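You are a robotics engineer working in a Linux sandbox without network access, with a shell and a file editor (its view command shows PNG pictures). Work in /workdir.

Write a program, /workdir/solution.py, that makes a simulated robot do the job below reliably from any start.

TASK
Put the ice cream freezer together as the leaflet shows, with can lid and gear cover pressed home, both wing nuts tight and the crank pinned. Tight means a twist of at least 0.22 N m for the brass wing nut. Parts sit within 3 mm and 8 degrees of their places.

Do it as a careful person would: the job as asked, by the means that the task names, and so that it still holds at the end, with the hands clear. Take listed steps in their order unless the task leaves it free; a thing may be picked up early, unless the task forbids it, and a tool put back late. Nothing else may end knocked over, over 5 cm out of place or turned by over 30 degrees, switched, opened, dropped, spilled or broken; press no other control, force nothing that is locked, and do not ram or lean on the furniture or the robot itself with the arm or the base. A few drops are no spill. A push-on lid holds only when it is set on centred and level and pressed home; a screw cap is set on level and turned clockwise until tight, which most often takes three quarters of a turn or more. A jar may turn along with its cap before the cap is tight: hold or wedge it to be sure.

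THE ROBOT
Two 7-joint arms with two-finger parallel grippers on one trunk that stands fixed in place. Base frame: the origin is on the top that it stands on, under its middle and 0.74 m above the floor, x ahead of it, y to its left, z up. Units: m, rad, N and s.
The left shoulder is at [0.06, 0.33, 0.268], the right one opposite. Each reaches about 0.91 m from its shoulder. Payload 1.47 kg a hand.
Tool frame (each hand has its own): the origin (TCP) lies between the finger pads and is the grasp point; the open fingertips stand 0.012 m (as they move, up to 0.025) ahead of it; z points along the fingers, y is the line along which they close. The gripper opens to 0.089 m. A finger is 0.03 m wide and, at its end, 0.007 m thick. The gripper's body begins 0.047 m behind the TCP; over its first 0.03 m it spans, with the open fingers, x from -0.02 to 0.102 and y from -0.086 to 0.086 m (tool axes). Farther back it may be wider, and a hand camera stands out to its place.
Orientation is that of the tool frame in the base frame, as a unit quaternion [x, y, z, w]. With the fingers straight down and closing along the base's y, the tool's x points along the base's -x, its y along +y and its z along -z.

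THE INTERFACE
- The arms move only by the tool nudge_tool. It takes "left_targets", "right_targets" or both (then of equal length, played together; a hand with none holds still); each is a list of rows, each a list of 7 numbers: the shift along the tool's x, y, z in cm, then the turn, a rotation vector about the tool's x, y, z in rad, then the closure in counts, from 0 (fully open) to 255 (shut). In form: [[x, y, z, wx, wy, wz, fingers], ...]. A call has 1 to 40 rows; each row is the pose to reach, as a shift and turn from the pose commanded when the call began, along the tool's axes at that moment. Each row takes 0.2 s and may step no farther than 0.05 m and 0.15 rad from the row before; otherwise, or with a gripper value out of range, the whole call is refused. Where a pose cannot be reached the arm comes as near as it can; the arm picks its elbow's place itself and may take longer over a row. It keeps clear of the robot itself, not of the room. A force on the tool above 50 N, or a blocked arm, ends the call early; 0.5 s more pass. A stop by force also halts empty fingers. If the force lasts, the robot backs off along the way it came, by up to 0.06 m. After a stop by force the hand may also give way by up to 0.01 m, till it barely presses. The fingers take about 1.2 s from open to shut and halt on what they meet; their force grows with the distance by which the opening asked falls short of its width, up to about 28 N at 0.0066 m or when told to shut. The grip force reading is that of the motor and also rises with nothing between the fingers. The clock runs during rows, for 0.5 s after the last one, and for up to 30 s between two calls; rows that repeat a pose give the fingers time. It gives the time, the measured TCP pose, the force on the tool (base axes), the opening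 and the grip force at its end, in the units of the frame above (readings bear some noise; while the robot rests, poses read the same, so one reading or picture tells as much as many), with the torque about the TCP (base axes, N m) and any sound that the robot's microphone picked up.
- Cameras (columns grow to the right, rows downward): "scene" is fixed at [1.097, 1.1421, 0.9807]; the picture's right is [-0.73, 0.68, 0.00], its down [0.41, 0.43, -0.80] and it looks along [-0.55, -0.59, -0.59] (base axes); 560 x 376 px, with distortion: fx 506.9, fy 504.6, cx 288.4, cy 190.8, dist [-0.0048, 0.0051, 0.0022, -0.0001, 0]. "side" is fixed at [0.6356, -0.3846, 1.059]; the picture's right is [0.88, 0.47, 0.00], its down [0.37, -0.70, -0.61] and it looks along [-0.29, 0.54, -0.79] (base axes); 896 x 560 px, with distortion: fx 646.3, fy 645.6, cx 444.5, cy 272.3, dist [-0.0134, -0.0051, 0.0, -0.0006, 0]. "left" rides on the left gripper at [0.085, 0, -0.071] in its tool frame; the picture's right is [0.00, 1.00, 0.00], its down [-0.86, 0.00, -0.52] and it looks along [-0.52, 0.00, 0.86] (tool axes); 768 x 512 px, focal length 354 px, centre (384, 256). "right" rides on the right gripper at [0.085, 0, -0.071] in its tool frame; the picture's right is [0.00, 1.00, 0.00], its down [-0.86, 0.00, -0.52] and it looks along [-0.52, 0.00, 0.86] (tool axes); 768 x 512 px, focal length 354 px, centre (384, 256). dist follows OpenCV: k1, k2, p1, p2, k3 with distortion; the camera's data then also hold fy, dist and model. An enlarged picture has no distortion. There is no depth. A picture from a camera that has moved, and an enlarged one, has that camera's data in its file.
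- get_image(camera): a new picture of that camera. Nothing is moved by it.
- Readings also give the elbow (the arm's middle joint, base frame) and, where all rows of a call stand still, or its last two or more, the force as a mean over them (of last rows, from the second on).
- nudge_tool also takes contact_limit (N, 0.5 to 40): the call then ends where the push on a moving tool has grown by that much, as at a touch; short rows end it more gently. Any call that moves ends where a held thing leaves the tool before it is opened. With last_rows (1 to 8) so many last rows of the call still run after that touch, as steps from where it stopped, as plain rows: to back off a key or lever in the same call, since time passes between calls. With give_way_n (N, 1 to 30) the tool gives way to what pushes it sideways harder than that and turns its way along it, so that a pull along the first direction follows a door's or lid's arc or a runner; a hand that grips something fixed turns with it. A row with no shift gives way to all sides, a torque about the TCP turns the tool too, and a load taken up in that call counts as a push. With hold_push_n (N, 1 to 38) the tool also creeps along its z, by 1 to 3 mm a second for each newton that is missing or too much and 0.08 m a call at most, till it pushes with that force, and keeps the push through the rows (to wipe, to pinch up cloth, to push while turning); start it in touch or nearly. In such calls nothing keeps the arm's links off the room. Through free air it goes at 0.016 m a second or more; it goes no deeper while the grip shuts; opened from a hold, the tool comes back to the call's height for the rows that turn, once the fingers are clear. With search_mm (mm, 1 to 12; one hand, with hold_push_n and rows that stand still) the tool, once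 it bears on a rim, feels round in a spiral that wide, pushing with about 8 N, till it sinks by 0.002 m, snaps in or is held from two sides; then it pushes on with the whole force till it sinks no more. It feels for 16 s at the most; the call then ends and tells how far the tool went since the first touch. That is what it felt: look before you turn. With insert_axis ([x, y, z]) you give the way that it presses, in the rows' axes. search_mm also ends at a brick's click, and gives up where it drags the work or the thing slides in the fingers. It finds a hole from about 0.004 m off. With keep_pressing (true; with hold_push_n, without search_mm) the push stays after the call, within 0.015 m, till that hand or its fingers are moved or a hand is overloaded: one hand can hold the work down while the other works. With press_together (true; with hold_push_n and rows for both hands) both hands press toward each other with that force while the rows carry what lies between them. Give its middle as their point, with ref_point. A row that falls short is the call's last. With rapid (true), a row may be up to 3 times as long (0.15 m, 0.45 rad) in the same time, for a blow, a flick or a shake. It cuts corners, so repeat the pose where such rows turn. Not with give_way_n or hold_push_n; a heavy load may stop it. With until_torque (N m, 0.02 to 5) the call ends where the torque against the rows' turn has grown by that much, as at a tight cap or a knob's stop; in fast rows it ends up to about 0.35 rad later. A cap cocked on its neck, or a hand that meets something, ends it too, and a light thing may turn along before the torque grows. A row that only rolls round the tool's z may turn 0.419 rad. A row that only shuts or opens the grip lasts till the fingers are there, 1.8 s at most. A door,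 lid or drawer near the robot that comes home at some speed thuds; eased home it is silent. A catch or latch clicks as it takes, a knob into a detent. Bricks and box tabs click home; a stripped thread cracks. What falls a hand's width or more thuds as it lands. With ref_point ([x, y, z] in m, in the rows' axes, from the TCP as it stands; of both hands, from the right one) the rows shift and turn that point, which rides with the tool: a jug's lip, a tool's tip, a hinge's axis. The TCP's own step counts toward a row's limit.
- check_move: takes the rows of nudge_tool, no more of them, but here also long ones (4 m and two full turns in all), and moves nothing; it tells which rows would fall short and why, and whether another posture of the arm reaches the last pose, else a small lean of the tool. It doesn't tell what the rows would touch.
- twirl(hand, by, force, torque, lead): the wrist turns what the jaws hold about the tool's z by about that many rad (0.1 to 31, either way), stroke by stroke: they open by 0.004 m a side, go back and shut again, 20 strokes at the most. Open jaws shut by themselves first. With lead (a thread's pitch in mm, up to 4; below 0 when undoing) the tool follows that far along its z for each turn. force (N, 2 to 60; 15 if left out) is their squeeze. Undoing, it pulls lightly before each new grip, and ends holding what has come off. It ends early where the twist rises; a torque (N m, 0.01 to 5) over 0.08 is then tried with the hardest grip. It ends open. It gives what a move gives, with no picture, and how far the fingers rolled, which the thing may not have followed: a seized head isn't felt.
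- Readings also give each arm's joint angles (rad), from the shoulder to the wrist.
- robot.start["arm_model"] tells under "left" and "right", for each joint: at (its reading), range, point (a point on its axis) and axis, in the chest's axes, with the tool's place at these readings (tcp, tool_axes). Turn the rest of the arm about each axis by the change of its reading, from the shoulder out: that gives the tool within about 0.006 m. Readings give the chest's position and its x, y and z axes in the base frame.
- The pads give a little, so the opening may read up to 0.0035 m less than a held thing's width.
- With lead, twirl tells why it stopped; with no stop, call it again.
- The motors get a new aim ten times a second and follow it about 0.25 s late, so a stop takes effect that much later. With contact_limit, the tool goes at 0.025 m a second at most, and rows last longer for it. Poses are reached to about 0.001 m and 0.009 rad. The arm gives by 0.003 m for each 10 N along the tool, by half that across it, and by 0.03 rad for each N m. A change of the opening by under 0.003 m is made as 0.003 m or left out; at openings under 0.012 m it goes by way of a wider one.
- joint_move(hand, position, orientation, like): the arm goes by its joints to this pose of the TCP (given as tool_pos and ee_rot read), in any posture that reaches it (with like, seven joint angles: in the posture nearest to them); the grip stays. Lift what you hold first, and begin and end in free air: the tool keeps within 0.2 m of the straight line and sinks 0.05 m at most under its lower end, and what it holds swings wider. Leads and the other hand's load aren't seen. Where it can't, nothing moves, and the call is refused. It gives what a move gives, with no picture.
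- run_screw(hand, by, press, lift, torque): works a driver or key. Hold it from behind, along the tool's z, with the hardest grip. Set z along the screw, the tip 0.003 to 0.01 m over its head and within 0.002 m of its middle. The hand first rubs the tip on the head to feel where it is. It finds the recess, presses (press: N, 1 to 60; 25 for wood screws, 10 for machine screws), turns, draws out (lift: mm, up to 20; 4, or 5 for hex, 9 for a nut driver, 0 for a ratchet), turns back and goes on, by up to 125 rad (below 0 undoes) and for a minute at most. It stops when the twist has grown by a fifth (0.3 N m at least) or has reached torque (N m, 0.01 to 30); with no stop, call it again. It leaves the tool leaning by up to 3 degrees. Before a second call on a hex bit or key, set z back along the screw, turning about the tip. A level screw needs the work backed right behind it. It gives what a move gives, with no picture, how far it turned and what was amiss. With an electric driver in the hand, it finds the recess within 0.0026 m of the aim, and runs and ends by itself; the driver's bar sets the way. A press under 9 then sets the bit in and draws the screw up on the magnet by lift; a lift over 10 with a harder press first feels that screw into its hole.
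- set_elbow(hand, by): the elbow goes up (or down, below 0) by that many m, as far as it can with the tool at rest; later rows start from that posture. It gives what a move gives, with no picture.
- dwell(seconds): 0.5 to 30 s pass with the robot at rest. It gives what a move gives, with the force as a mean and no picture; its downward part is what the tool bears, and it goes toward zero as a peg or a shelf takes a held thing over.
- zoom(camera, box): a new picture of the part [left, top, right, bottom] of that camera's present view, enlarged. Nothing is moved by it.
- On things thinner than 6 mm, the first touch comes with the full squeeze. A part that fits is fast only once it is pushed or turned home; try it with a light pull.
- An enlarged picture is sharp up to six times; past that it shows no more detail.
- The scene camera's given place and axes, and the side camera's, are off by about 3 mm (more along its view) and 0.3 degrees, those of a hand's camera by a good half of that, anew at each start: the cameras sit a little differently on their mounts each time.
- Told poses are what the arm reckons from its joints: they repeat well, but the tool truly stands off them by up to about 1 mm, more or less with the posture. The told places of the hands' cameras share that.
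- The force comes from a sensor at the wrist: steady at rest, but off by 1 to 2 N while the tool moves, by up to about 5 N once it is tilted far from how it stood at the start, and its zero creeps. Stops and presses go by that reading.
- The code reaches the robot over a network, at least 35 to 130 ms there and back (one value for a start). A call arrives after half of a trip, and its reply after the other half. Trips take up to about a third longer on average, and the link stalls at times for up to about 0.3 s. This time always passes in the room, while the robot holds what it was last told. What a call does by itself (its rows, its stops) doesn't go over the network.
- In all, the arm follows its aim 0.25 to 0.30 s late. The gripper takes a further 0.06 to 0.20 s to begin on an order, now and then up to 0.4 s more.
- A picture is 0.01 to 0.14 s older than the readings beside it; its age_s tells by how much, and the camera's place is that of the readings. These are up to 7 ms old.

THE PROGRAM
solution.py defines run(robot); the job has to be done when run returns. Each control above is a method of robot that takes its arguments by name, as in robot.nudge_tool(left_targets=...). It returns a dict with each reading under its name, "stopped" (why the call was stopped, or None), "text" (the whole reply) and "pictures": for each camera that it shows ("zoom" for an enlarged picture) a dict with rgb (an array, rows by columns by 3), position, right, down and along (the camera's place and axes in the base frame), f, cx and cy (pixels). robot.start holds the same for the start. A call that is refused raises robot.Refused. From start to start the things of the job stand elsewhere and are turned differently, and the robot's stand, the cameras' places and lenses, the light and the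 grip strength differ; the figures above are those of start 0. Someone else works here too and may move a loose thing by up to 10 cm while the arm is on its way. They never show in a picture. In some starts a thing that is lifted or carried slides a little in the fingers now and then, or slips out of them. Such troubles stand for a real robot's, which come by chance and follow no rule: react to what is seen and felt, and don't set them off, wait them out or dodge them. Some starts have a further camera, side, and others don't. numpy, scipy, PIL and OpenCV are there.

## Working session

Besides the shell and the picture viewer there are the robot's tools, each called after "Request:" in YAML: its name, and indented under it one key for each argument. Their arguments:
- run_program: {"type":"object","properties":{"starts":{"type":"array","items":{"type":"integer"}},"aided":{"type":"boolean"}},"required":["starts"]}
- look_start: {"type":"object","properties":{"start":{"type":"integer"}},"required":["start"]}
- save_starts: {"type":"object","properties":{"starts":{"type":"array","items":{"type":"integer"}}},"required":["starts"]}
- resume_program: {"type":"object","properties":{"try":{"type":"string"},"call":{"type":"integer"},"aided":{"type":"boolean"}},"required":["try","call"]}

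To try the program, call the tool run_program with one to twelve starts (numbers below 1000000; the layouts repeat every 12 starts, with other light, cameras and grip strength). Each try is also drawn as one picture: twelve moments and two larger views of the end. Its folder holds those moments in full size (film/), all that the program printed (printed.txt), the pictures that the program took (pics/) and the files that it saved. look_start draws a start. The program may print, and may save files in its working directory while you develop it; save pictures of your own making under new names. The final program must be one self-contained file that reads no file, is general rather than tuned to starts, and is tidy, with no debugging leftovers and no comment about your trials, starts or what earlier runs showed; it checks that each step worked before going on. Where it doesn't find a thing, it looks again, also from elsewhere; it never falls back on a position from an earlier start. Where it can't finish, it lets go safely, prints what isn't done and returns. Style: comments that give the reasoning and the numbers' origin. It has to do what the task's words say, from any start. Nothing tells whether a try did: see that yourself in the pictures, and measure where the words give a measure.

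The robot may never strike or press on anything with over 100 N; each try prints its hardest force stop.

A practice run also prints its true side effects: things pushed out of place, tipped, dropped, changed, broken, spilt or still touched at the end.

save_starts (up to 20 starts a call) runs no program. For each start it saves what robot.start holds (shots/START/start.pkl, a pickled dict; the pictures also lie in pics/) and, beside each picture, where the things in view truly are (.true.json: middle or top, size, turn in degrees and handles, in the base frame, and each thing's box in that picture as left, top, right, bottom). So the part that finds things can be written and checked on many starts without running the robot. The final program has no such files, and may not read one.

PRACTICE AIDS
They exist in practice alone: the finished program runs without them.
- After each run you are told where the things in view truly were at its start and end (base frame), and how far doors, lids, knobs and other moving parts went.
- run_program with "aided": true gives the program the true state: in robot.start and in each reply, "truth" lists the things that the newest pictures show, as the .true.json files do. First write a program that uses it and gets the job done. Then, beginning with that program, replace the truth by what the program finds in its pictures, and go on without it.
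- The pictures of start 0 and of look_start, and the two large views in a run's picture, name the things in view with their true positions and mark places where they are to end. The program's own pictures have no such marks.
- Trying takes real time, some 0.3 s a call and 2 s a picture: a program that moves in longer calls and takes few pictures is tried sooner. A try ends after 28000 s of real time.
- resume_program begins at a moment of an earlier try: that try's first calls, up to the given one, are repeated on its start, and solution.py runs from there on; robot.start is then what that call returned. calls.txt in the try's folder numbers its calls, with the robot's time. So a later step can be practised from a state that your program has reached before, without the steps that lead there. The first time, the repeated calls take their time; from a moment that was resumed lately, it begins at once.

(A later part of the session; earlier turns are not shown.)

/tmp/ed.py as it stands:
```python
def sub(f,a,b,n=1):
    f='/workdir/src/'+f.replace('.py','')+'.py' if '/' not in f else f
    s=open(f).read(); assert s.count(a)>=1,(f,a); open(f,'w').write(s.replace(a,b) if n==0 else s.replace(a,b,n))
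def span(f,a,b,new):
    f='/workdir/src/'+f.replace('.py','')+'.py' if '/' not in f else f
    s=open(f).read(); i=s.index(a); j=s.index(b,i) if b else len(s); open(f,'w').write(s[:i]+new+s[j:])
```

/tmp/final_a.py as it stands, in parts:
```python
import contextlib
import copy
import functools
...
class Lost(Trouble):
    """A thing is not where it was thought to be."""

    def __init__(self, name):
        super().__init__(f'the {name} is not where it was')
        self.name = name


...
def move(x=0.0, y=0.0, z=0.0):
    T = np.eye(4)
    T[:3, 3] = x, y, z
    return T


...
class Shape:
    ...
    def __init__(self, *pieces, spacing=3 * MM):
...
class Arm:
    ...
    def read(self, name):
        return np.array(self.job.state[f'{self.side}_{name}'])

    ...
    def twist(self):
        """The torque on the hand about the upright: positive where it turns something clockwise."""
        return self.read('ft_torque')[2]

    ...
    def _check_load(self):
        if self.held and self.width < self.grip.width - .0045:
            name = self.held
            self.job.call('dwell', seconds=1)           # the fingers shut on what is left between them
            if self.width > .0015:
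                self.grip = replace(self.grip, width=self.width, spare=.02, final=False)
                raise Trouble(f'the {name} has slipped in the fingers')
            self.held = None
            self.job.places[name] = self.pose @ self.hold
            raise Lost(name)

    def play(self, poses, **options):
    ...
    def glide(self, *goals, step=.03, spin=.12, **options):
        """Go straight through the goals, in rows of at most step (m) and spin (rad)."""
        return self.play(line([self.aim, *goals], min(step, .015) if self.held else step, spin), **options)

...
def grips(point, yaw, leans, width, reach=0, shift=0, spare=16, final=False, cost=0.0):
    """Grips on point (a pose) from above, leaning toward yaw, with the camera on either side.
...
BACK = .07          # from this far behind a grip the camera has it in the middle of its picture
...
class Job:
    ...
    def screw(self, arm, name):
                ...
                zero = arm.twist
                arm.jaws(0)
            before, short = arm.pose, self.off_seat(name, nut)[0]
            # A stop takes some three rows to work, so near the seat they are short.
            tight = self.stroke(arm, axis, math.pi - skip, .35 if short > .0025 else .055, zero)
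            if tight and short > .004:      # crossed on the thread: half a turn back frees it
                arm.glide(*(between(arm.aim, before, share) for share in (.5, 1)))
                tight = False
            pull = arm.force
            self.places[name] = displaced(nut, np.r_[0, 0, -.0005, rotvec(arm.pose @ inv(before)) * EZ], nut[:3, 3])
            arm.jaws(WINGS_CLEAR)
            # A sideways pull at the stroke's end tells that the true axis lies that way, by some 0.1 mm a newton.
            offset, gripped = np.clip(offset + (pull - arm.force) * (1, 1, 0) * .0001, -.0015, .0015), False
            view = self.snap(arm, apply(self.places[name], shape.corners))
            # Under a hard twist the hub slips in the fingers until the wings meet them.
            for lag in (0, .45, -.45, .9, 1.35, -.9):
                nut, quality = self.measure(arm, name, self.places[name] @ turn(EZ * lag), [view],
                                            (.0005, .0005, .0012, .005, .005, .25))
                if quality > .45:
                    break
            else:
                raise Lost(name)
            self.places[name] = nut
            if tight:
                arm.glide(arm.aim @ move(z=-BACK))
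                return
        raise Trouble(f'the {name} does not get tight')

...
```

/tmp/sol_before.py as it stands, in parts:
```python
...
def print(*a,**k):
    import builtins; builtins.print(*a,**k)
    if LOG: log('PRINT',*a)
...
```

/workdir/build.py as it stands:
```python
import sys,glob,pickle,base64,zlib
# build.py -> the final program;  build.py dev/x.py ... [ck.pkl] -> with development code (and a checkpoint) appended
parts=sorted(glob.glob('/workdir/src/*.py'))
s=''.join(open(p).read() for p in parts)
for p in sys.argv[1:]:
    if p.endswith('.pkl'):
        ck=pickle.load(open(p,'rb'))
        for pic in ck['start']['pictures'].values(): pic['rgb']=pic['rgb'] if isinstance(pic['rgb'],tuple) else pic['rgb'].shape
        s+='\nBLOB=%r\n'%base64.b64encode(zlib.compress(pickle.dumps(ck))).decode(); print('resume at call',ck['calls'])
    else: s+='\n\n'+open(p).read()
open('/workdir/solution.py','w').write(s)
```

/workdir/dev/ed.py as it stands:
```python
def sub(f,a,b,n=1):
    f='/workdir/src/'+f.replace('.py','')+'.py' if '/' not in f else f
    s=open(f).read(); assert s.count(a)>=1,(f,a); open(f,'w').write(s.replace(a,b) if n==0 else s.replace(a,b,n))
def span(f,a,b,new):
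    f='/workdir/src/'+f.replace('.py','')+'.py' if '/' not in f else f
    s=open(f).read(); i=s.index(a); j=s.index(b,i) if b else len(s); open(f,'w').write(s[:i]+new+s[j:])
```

Request:
run_program:
  starts: [108,109,110,111,112,113,114,115,116,117]

```text
start 108: the program ran to its end; ended at 1155 s after 724 calls; force stops 0; side effects: none; picture: runs/049_start108/film.png
truly, at the start (base frame, m): ice cream tub middle [0.242, 0.261, 0.11], turned 90.0 degrees; cream can middle [0.042, 0.171, 0.078], turned 103.0 degrees; ice cream dasher middle [0.411, 0.138, 0.032], turned -89.0 degrees; gear frame middle [0.265, 0.463, 0.016], turned 90.0 degrees; bevel gear middle [0.39, 0.649, 0.013], turned -170.0 degrees; freezer crank middle [0.381, 0.489, 0.013], turned 78.0 degrees; crank pin middle [0.186, 0.603, 0.02], turned 10.0 degrees; cream can lid middle [0.333, -0.172, 0.014], turned 166.0 degrees; brass wing nut middle [0.321, 0.106, 0.009], turned -39.0 degrees; brass wing nut middle [0.48, 0.41, 0.009], turned -79.0 degrees; gear cover middle [0.186, 0.696, 0.018], turned 83.0 degrees; pin block middle [0.382, 0.57, 0.014], turned 90.0 degrees
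truly, at the end (base frame, m): ice cream tub middle [0.278, 0.258, 0.11], turned 111.0 degrees; cream can middle [0.28, 0.256, 0.102], turned 155.0 degrees; ice cream dasher middle [0.28, 0.256, 0.131], turned 67.0 degrees; gear frame middle [0.261, 0.307, 0.216], turned 111.0 degrees; bevel gear middle [0.28, 0.257, 0.223], turned 118.0 degrees; freezer crank middle [0.231, 0.386, 0.18], turned 111.0 degrees; crank pin middle [0.235, 0.376, 0.225], turned 0.0 degrees; cream can lid middle [0.28, 0.256, 0.184], turned -137.0 degrees; brass wing nut middle [0.378, 0.294, 0.222], turned 3.0 degrees; brass wing nut middle [0.18, 0.219, 0.222], turned -117.0 degrees; gear cover middle [0.279, 0.257, 0.244], turned 15.0 degrees; pin block middle [0.382, 0.57, 0.014], turned 90.0 degrees
the freezer is put together

start 109: the program ran to its end; ended at 1469 s after 853 calls; force stops 0; side effects: none; picture: runs/049_start109/film.png
truly, at the start (base frame, m): ice cream tub middle [0.251, 0.315, 0.11], turned 90.0 degrees; cream can middle [0.201, 0.135, 0.078], turned 95.0 degrees; ice cream dasher middle [0.348, 0.043, 0.032], turned -110.0 degrees; gear frame middle [0.215, 0.513, 0.016], turned 90.0 degrees; bevel gear middle [0.09, 0.683, 0.013], turned 26.0 degrees; freezer crank middle [0.383, 0.546, 0.013], turned 100.0 degrees; crank pin middle [0.175, 0.675, 0.02], turned -75.0 degrees; cream can lid middle [0.038, 0.156, 0.014], turned 78.0 degrees; brass wing nut middle [0.411, 0.23, 0.009], turned -115.0 degrees; brass wing nut middle [0.414, 0.444, 0.009], turned -165.0 degrees; gear cover middle [0.401, 0.724, 0.018], turned 91.0 degrees; leaflet middle [-0.121, 0.594, 0.133], turned 86.0 degrees
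truly, at the end (base frame, m): ice cream tub middle [0.276, 0.29, 0.11], turned 111.0 degrees; cream can middle [0.277, 0.288, 0.102], turned 55.0 degrees; ice cream dasher middle [0.277, 0.288, 0.131], turned 64.0 degrees; gear frame middle [0.258, 0.338, 0.216], turned 111.0 degrees; bevel gear middle [0.278, 0.289, 0.223], turned -76.0 degrees; freezer crank middle [0.228, 0.417, 0.18], turned 111.0 degrees; crank pin middle [0.232, 0.407, 0.225], turned -114.0 degrees; cream can lid middle [0.277, 0.288, 0.184], turned 11.0 degrees; brass wing nut middle [0.177, 0.251, 0.222], turned 170.0 degrees; brass wing nut middle [0.375, 0.327, 0.222], turned -174.0 degrees; gear cover middle [0.277, 0.289, 0.244], turned 24.0 degrees; pin block middle [0.332, 0.62, 0.014], turned 90.0 degrees
the robot refuses a call: it found no way there; nothing moved; trying again
the gear is not where it was; trying again
no hand can take the gear to its place as it lies; trying again
the freezer is put together

start 110: the program ran to its end; ended at 1183 s after 720 calls; force stops 0; side effects: none; picture: runs/049_start110/film.png
truly, at the start (base frame, m): ice cream tub middle [0.282, 0.266, 0.11], turned 91.0 degrees; cream can middle [0.205, 0.083, 0.078], turned -49.0 degrees; ice cream dasher middle [0.363, 0.015, 0.032], turned -92.0 degrees; gear frame middle [0.265, 0.463, 0.016], turned 90.0 degrees; bevel gear middle [0.453, 0.343, 0.013], turned -68.0 degrees; freezer crank middle [0.392, 0.508, 0.013], turned 97.0 degrees; crank pin middle [0.149, 0.633, 0.02], turned -37.0 degrees; cream can lid middle [0.214, -0.168, 0.014], turned 123.0 degrees; brass wing nut middle [0.428, 0.131, 0.009], turned -88.0 degrees; brass wing nut middle [0.487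, 0.192, 0.009], turned 137.0 degrees; gear cover middle [0.399, 0.644, 0.018], turned -179.0 degrees; pin block middle [0.382, 0.57, 0.014], turned 90.0 degrees
truly, at the end (base frame, m): ice cream tub middle [0.299, 0.235, 0.11], turned 91.0 degrees; cream can middle [0.3, 0.233, 0.102], turned -47.0 degrees; ice cream dasher middle [0.299, 0.234, 0.131], turned 77.0 degrees; gear frame middle [0.298, 0.287, 0.216], turned 92.0 degrees; bevel gear middle [0.299, 0.234, 0.223], turned -96.0 degrees; freezer crank middle [0.295, 0.372, 0.18], turned 92.0 degrees; crank pin middle [0.295, 0.361, 0.225], turned -41.0 degrees; cream can lid middle [0.3, 0.233, 0.184], turned 144.0 degrees; brass wing nut middle [0.193, 0.231, 0.222], turned -105.0 degrees; brass wing nut middle [0.405, 0.237, 0.222], turned 170.0 degrees; gear cover middle [0.299, 0.234, 0.244], turned 124.0 degrees; pin block middle [0.382, 0.57, 0.014], turned 90.0 degrees; leaflet middle [-0.041, 0.667, 0.133], turned 71.0 degrees
the freezer is put together

start 111: the program ran to its end; ended at 1195 s after 721 calls; force stops 0; side effects: none; picture: runs/049_start111/film.png
truly, at the start (base frame, m): ice cream tub middle [0.275, 0.259, 0.11], turned 86.0 degrees; cream can middle [0.239, 0.057, 0.078], turned 87.0 degrees; ice cream dasher middle [0.353, -0.011, 0.032], turned -98.0 degrees; gear frame middle [0.265, 0.463, 0.016], turned 90.0 degrees; bevel gear middle [0.105, 0.596, 0.013], turned -121.0 degrees; freezer crank middle [0.344, 0.477, 0.013], turned 105.0 degrees; crank pin middle [0.165, 0.572, 0.02], turned -59.0 degrees; cream can lid middle [0.213, -0.093, 0.014], turned -77.0 degrees; brass wing nut middle [0.461, 0.126, 0.009], turned 89.0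 degrees; brass wing nut middle [0.458, 0.293, 0.009], turned -94.0 degrees; gear cover middle [0.219, 0.668, 0.018], turned -160.0 degrees; leaflet middle [-0.06, 0.633, 0.133], turned 93.0 degrees
truly, at the end (base frame, m): ice cream tub middle [0.3, 0.235, 0.11], turned 88.0 degrees; cream can middle [0.301, 0.234, 0.102], turned 83.0 degrees; ice cream dasher middle [0.3, 0.233, 0.131], turned 72.0 degrees; gear frame middle [0.302, 0.287, 0.216], turned 88.0 degrees; bevel gear middle [0.3, 0.234, 0.223], turned 176.0 degrees; freezer crank middle [0.305, 0.372, 0.18], turned 88.0 degrees; crank pin middle [0.305, 0.36, 0.225], turned -91.0 degrees; cream can lid middle [0.301, 0.234, 0.184], turned -50.0 degrees; brass wing nut middle [0.406, 0.23, 0.222], turned 165.0 degrees; brass wing nut middle [0.194, 0.238, 0.222], turned -108.0 degrees; gear cover middle [0.3, 0.234, 0.244], turned 109.0 degrees; pin block middle [0.382, 0.57, 0.014], turned 90.0 degrees
the freezer is put together

start 112: the program ran to its end; ended at 1452 s after 948 calls; force stops 0; side effects: none; picture: runs/049_start112/film.png
truly, at the start (base frame, m): ice cream tub middle [0.25, 0.247, 0.11], turned 87.0 degrees; cream can middle [0.052, 0.118, 0.078], turned 180.0 degrees; ice cream dasher middle [0.358, 0.017, 0.032], turned -92.0 degrees; gear frame middle [0.265, 0.463, 0.016], turned 90.0 degrees; bevel gear middle [0.085, 0.567, 0.013], turned -111.0 degrees; freezer crank middle [0.33, 0.496, 0.013], turned 81.0 degrees; crank pin middle [0.265, 0.645, 0.02], turned -178.0 degrees; cream can lid middle [0.24, -0.113, 0.014], turned -13.0 degrees; brass wing nut middle [0.426, 0.227, 0.009], turned 82.0 degrees; brass wing nut middle [0.463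, 0.36, 0.009], turned -44.0 degrees; gear cover middle [0.46, 0.479, 0.018], turned 141.0 degrees; pin block middle [0.382, 0.57, 0.014], turned 90.0 degrees
truly, at the end (base frame, m): ice cream tub middle [0.268, 0.214, 0.11], turned 98.0 degrees; cream can middle [0.269, 0.212, 0.102], turned 127.0 degrees; ice cream dasher middle [0.269, 0.212, 0.131], turned 53.0 degrees; gear frame middle [0.262, 0.265, 0.216], turned 98.0 degrees; bevel gear middle [0.269, 0.213, 0.223], turned 137.0 degrees; freezer crank middle [0.25, 0.349, 0.18], turned 98.0 degrees; crank pin middle [0.252, 0.338, 0.225], turned 129.0 degrees; cream can lid middle [0.269, 0.212, 0.184], turned 60.0 degrees; brass wing nut middle [0.164, 0.198, 0.222], turned -103.0 degrees; brass wing nut middle [0.373, 0.227, 0.222], turned -14.0 degrees; gear cover middle [0.269, 0.213, 0.244], turned 85.0 degrees; pin block middle [0.382, 0.57, 0.014], turned 90.0 degrees
the crank is not where it was; trying again
the freezer is put together

start 113: the program ran to its end; ended at 1220 s after 725 calls; force stops 0; side effects: none; picture: runs/049_start113/film.png
truly, at the start (base frame, m): ice cream tub middle [0.269, 0.263, 0.11], turned 88.0 degrees; cream can middle [0.16, 0.041, 0.078], turned 87.0 degrees; ice cream dasher middle [0.343, -0.035, 0.032], turned -95.0 degrees; gear frame middle [0.262, 0.461, 0.016], turned 90.0 degrees; bevel gear middle [0.107, 0.63, 0.013], turned 72.0 degrees; freezer crank middle [0.343, 0.492, 0.013], turned 99.0 degrees; crank pin middle [0.167, 0.585, 0.02], turned 32.0 degrees; cream can lid middle [0.15, -0.105, 0.014], turned -108.0 degrees; brass wing nut middle [0.442, 0.353, 0.009], turned -74.0 degrees; brass wing nut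 middle [0.355, 0.651, 0.009], turned 135.0 degrees; gear cover middle [0.235, 0.611, 0.018], turned 106.0 degrees; leaflet middle [-0.088, 0.607, 0.133], turned 86.0 degrees
truly, at the end (base frame, m): ice cream tub middle [0.284, 0.23, 0.11], turned 98.0 degrees; cream can middle [0.284, 0.228, 0.102], turned 124.0 degrees; ice cream dasher middle [0.284, 0.228, 0.131], turned 54.0 degrees; gear frame middle [0.277, 0.281, 0.216], turned 98.0 degrees; bevel gear middle [0.284, 0.228, 0.223], turned -39.0 degrees; freezer crank middle [0.265, 0.365, 0.18], turned 98.0 degrees; crank pin middle [0.267, 0.354, 0.225], turned 11.0 degrees; cream can lid middle [0.284, 0.228, 0.184], turned -69.0 degrees; brass wing nut middle [0.389, 0.244, 0.222], turned -25.0 degrees; brass wing nut middle [0.179, 0.214, 0.222], turned -35.0 degrees; gear cover middle [0.284, 0.229, 0.244], turned 23.0 degrees; pin block middle [0.382, 0.57, 0.014], turned 90.0 degrees
the nut 1 is not where it was; trying again
the freezer is put together

start 114: the program ran to its end; ended at 1664 s after 915 calls; force stops 0; side effects: none; picture: runs/049_start114/film.png
truly, at the start (base frame, m): ice cream tub middle [0.388, 0.039, 0.11], turned 40.0 degrees; cream can middle [0.134, 0.143, 0.078], turned 47.0 degrees; ice cream dasher middle [0.282, -0.201, 0.032], turned -130.0 degrees; gear frame middle [0.485, 0.259, 0.016], turned 40.0 degrees; bevel gear middle [0.701, 0.127, 0.013], turned 118.0 degrees; freezer crank middle [0.587, 0.242, 0.013], turned 64.0 degrees; crank pin middle [0.672, 0.308, 0.02], turned -136.0 degrees; cream can lid middle [0.133, -0.072, 0.014], turned -104.0 degrees; brass wing nut middle [0.483, -0.105, 0.009], turned -97.0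 degrees; brass wing nut middle [0.422, -0.185, 0.009], turned -52.0 degrees; gear cover middle [0.629, 0.382, 0.018], turned 4.0 degrees; pin block middle [0.672, 0.206, 0.014], turned 45.0 degrees; leaflet middle [0.322, 0.54, 0.133], turned 45.0 degrees
truly, at the end (base frame, m): ice cream tub middle [0.388, 0.038, 0.11], turned 40.0 degrees; cream can middle [0.387, 0.037, 0.102], turned 28.0 degrees; ice cream dasher middle [0.387, 0.037, 0.131], turned 175.0 degrees; gear frame middle [0.427, 0.072, 0.216], turned 40.0 degrees; bevel gear middle [0.387, 0.037, 0.223], turned 108.0 degrees; freezer crank middle [0.492, 0.127, 0.18], turned 40.0 degrees; crank pin middle [0.483, 0.12, 0.225], turned 174.0 degrees; cream can lid middle [0.387, 0.037, 0.184], turned -87.0 degrees; brass wing nut middle [0.318, 0.118, 0.222], turned -94.0 degrees; brass wing nut middle [0.455, -0.044, 0.222], turned -126.0 degrees; gear cover middle [0.387, 0.038, 0.244], turned -15.0 degrees; leaflet middle [0.322, 0.54, 0.133], turned 45.0 degrees
the dasher is not where it was; trying again
the fingers miss the nut 1; trying again
the nut 1 lies otherwise than was thought; trying again
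the nut 2 lies otherwise than was thought; trying again
the nut 2 is not where it was; trying again
the freezer is put together

start 115: the program ran to its end; ended at 1333 s after 804 calls; force stops 0; side effects: none; picture: runs/049_start115/film.png
truly, at the start (base frame, m): ice cream tub middle [0.27, 0.251, 0.11], turned 90.0 degrees; cream can middle [0.165, 0.066, 0.078], turned 6.0 degrees; ice cream dasher middle [0.377, 0.034, 0.032], turned -77.0 degrees; gear frame middle [0.266, 0.451, 0.016], turned 91.0 degrees; bevel gear middle [0.175, 0.64, 0.013], turned 49.0 degrees; freezer crank middle [0.401, 0.502, 0.013], turned 87.0 degrees; crank pin middle [0.473, 0.339, 0.02], turned -175.0 degrees; cream can lid middle [0.234, -0.084, 0.014], turned 75.0 degrees; brass wing nut middle [0.447, 0.209, 0.009], turned 6.0 degrees; brass wing nut middle [0.427, 0.262, 0.009], turned 28.0 degrees; gear cover middle [0.295, 0.648, 0.018], turned 112.0 degrees; leaflet middle [-0.011, 0.695, 0.133], turned 83.0 degrees
truly, at the end (base frame, m): ice cream tub middle [0.275, 0.224, 0.11], turned 100.0 degrees; cream can middle [0.275, 0.223, 0.102], turned -47.0 degrees; ice cream dasher middle [0.275, 0.223, 0.131], turned -125.0 degrees; gear frame middle [0.266, 0.274, 0.216], turned 100.0 degrees; bevel gear middle [0.276, 0.222, 0.223], turned -44.0 degrees; freezer crank middle [0.252, 0.358, 0.18], turned 100.0 degrees; crank pin middle [0.254, 0.347, 0.225], turned -165.0 degrees; cream can lid middle [0.275, 0.223, 0.184], turned 104.0 degrees; brass wing nut middle [0.379, 0.24, 0.222], turned -70.0 degrees; brass wing nut middle [0.17, 0.204, 0.222], turned -100.0 degrees; gear cover middle [0.275, 0.222, 0.244], turned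 32.0 degrees; pin block middle [0.382, 0.57, 0.014], turned 90.0 degrees; leaflet middle [-0.011, 0.695, 0.133], turned 83.0 degrees
the lid is not where it was; trying again
the crank is not where it was; trying again
the freezer is put together

start 116: the program ran to its end; ended at 1495 s after 911 calls; force stops 0; side effects: none; picture: runs/049_start116/film.png
truly, at the start (base frame, m): ice cream tub middle [0.257, 0.237, 0.11], turned 87.0 degrees; cream can middle [0.204, 0.06, 0.078], turned -13.0 degrees; ice cream dasher middle [0.388, 0.01, 0.032], turned -74.0 degrees; gear frame middle [0.223, 0.467, 0.016], turned 88.0 degrees; bevel gear middle [0.273, 0.622, 0.013], turned -25.0 degrees; freezer crank middle [0.305, 0.49, 0.013], turned 79.0 degrees; crank pin middle [0.419, 0.265, 0.02], turned 90.0 degrees; cream can lid middle [0.108, -0.117, 0.014], turned -68.0 degrees; brass wing nut middle [0.419, 0.443, 0.009], turned 133.0 degrees; brass wing nut middle [0.462, 0.152, 0.009], turned 164.0 degrees; gear cover middle [0.179, 0.683, 0.018], turned -9.0 degrees; leaflet middle [-0.069, 0.62, 0.133], turned 103.0 degrees
truly, at the end (base frame, m): ice cream tub middle [0.268, 0.212, 0.11], turned 98.0 degrees; cream can middle [0.269, 0.21, 0.102], turned -65.0 degrees; ice cream dasher middle [0.269, 0.21, 0.131], turned -127.0 degrees; gear frame middle [0.262, 0.263, 0.216], turned 97.0 degrees; bevel gear middle [0.269, 0.21, 0.223], turned -107.0 degrees; freezer crank middle [0.251, 0.347, 0.18], turned 97.0 degrees; crank pin middle [0.253, 0.336, 0.225], turned 97.0 degrees; cream can lid middle [0.269, 0.21, 0.184], turned -60.0 degrees; brass wing nut middle [0.163, 0.197, 0.222], turned -97.0 degrees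; brass wing nut middle [0.373, 0.225, 0.222], turned -160.0 degrees; gear cover middle [0.269, 0.211, 0.244], turned -120.0 degrees; pin block middle [0.382, 0.57, 0.014], turned 90.0 degrees
the dasher is not where it was; trying again
the right arm was stopped on its way: stopped (right hand): the held thing left the tool; the commanded pose is now the measured one; trying again
the dasher cannot be made out in the hand; trying again
the dasher is not where it was; trying again
the frame does not go home; trying again
the frame does not go home; trying again
the frame has swung in the fingers; trying again
the frame has swung in the fingers; trying again
the nut 1 is not where it was; trying again
the freezer is put together

start 117: the program ran to its end; ended at 1343 s after 813 calls; force stops 0; side effects: none; picture: runs/049_start117/film.png
truly, at the start (base frame, m): ice cream tub middle [0.467, 0.173, 0.11], turned 48.0 degrees; cream can middle [0.238, 0.233, 0.078], turned 130.0 degrees; ice cream dasher middle [0.339, -0.077, 0.032], turned -132.0 degrees; gear frame middle [0.585, 0.352, 0.016], turned 45.0 degrees; bevel gear middle [0.76, 0.518, 0.013], turned 117.0 degrees; freezer crank middle [0.688, 0.286, 0.013], turned 49.0 degrees; crank pin middle [0.67, 0.446, 0.02], turned 57.0 degrees; cream can lid middle [0.219, 0.045, 0.014], turned 127.0 degrees; brass wing nut middle [0.529, 0.006, 0.009], turned -175.0 degrees; brass wing nut middle [0.473, -0.067, 0.009], turned 118.0 degrees; gear cover middle [0.634, 0.589, 0.018], turned 0.0 degrees; leaflet middle [0.363, 0.657, 0.133], turned 45.0 degrees
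truly, at the end (base frame, m): ice cream tub middle [0.467, 0.173, 0.11], turned 48.0 degrees; cream can middle [0.467, 0.172, 0.102], turned 58.0 degrees; ice cream dasher middle [0.466, 0.171, 0.131], turned -87.0 degrees; gear frame middle [0.502, 0.211, 0.216], turned 48.0 degrees; bevel gear middle [0.466, 0.172, 0.223], turned 100.0 degrees; freezer crank middle [0.559, 0.274, 0.18], turned 48.0 degrees; crank pin middle [0.551, 0.265, 0.225], turned 44.0 degrees; cream can lid middle [0.467, 0.172, 0.184], turned 149.0 degrees; brass wing nut middle [0.387, 0.243, 0.222], turned -148.0 degrees; brass wing nut middle [0.545, 0.101, 0.222], turned -3.0 degrees; gear cover middle [0.466, 0.172, 0.244], turned -41.0 degrees; leaflet middle [0.363, 0.657, 0.133], turned 45.0 degrees
the lid is not where it was; trying again
the freezer is put together
```

```bash
cd /workdir && cmp solution.py /tmp/final_a.py && echo same; ls runs/049_start108 | head; sed -n '1,3p' runs/049_start108/calls.txt | cut -c1-250; for n in 108 109 110 111 112 113 114 115 116 117; do f=runs/049_start$n/calls.txt; echo "$n thud $(grep -c -i thud $f) left-tool $(grep -c -i 'left the tool' $f) snap $(grep -c -i snap $f) crack $(grep -c -i crack $f)"; done; grep -n -i -E "until_torque" runs/049_start108/calls.txt | tail -2 | cut -c1-400
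```

```text
same
calls.txt
film
film.png
pics
printed.txt
solution.py
1 0.1 s zoom
2 0.1 s zoom
3 0.4 s zoom
108 thud 0 left-tool 0 snap 0 crack 0
109 thud 0 left-tool 0 snap 0 crack 0
110 thud 0 left-tool 0 snap 0 crack 0
111 thud 0 left-tool 0 snap 0 crack 0
112 thud 0 left-tool 0 snap 0 crack 0
113 thud 0 left-tool 0 snap 0 crack 0
114 thud 0 left-tool 0 snap 0 crack 0
115 thud 0 left-tool 0 snap 0 crack 0
116 thud 0 left-tool 0 snap 0 crack 0
117 thud 0 left-tool 0 snap 0 crack 0
```

View /workdir/runs/049_start116/film.png

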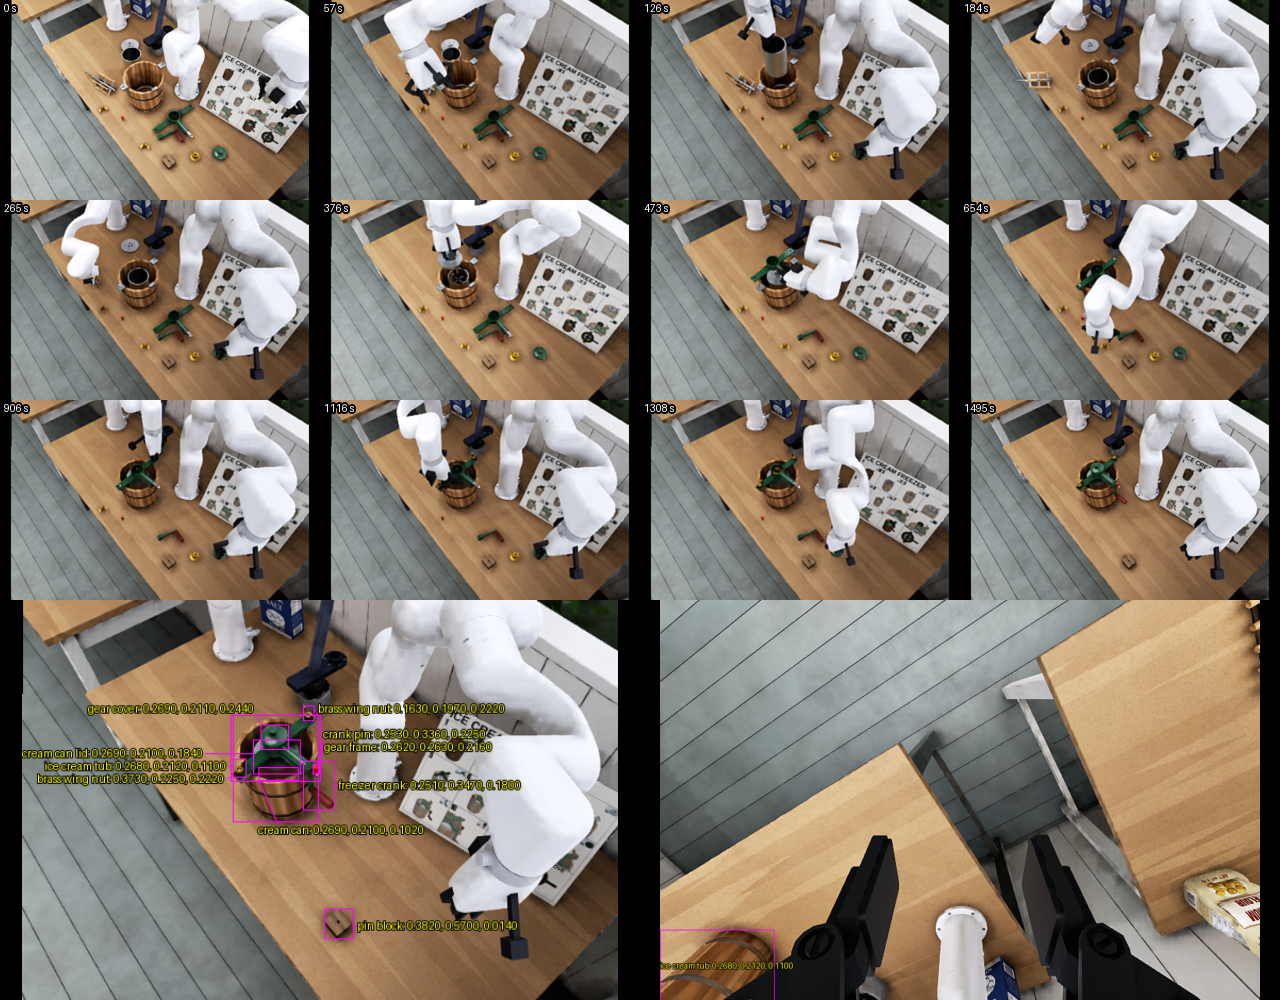

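```bash
cd /workdir && cat > /tmp/e7.py <<'E'
exec(open('/workdir/dev/ed.py').read())
sub('a_geom','''import contextlib
''','''"""Put the ice cream freezer together in the leaflet's order.

That is: the can into the tub, then dasher, lid, gear frame, two wing nuts, gear, cover, crank and pin.

Each part has a shape, ways to rest and grips. It is found by its paints and edges, and measured by laying its
shape on close-ups. A planner picks the hand and the grip, and where to set the part down if it has to be taken
anew. Before a part goes in, the camera of the hand that holds it measures both it and its seat, so that the arm's
own errors cancel; the last mm go by feel. Each fit is checked by a look, a push fit also by its snap or a pull,
and a nut by its twist. What is moved, slips or falls is looked for and taken again.
"""
import contextlib
''')
sub('a_geom','''    def __init__(self, name):
        super().__init__(f'the {name} is not where it was')
''','''    def __init__(self, name, how='is not where it was'):
        super().__init__(f'the {name} {how}')
''')
sub('e_hand','''            raise Lost(name)
''','''            raise Lost(name, 'has slipped out of the fingers')
''')
sub('j_fit','''            pull = arm.force
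''','''            pull, twist = arm.force, arm.twist - zero
''')
sub('j_fit','''            if tight:
                arm.glide(arm.aim @ move(z=-BACK))
''','''            if tight:
                print(f'the {name} is tight at {twist:.2f} N m')
                arm.glide(arm.aim @ move(z=-BACK))
''')
E
python3 /tmp/e7.py && python3 build.py && python3 dev/lint.py && diff /tmp/final_a.py solution.py; timeout 120 python3 -c "
import solution as s
print(s.Lost('pin'),'|',s.Lost('pin','has slipped out of the fingers').name, callable(s.run))" && cp solution.py /tmp/final_b.py
```

```text
undefined {}
unknown attrs {'arm': 1975, 'posture': 2445}
unused names ['_']
unused attrs []
long lines [] lines 2551
0a1,10
> """Put the ice cream freezer together in the leaflet's order.
> 
> That is: the can into the tub, then dasher, lid, gear frame, two wing nuts, gear, cover, crank and pin.
> 
> Each part has a shape, ways to rest and grips. It is found by its paints and edges, and measured by laying its
> shape on close-ups. A planner picks the hand and the grip, and where to set the part down if it has to be taken
> anew. Before a part goes in, the camera of the hand that holds it measures both it and its seat, so that the arm's
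> own errors cancel; the last mm go by feel. Each fit is checked by a look, a push fit also by its snap or a pull,
> and a nut by its twist. What is moved, slips or falls is looked for and taken again.
> """
35,36c45,46
<     def __init__(self, name):
<         super().__init__(f'the {name} is not where it was')
---
>     def __init__(self, name, how='is not where it was'):
>         super().__init__(f'the {name} {how}')
1111c1121
<             raise Lost(name)
---
>             raise Lost(name, 'has slipped out of the fingers')
2405c2415
<             pull = arm.force
---
>             pull, twist = arm.force, arm.twist - zero
2420a2431
>                 print(f'the {name} is tight at {twist:.2f} N m')
the pin is not where it was | pin True
```

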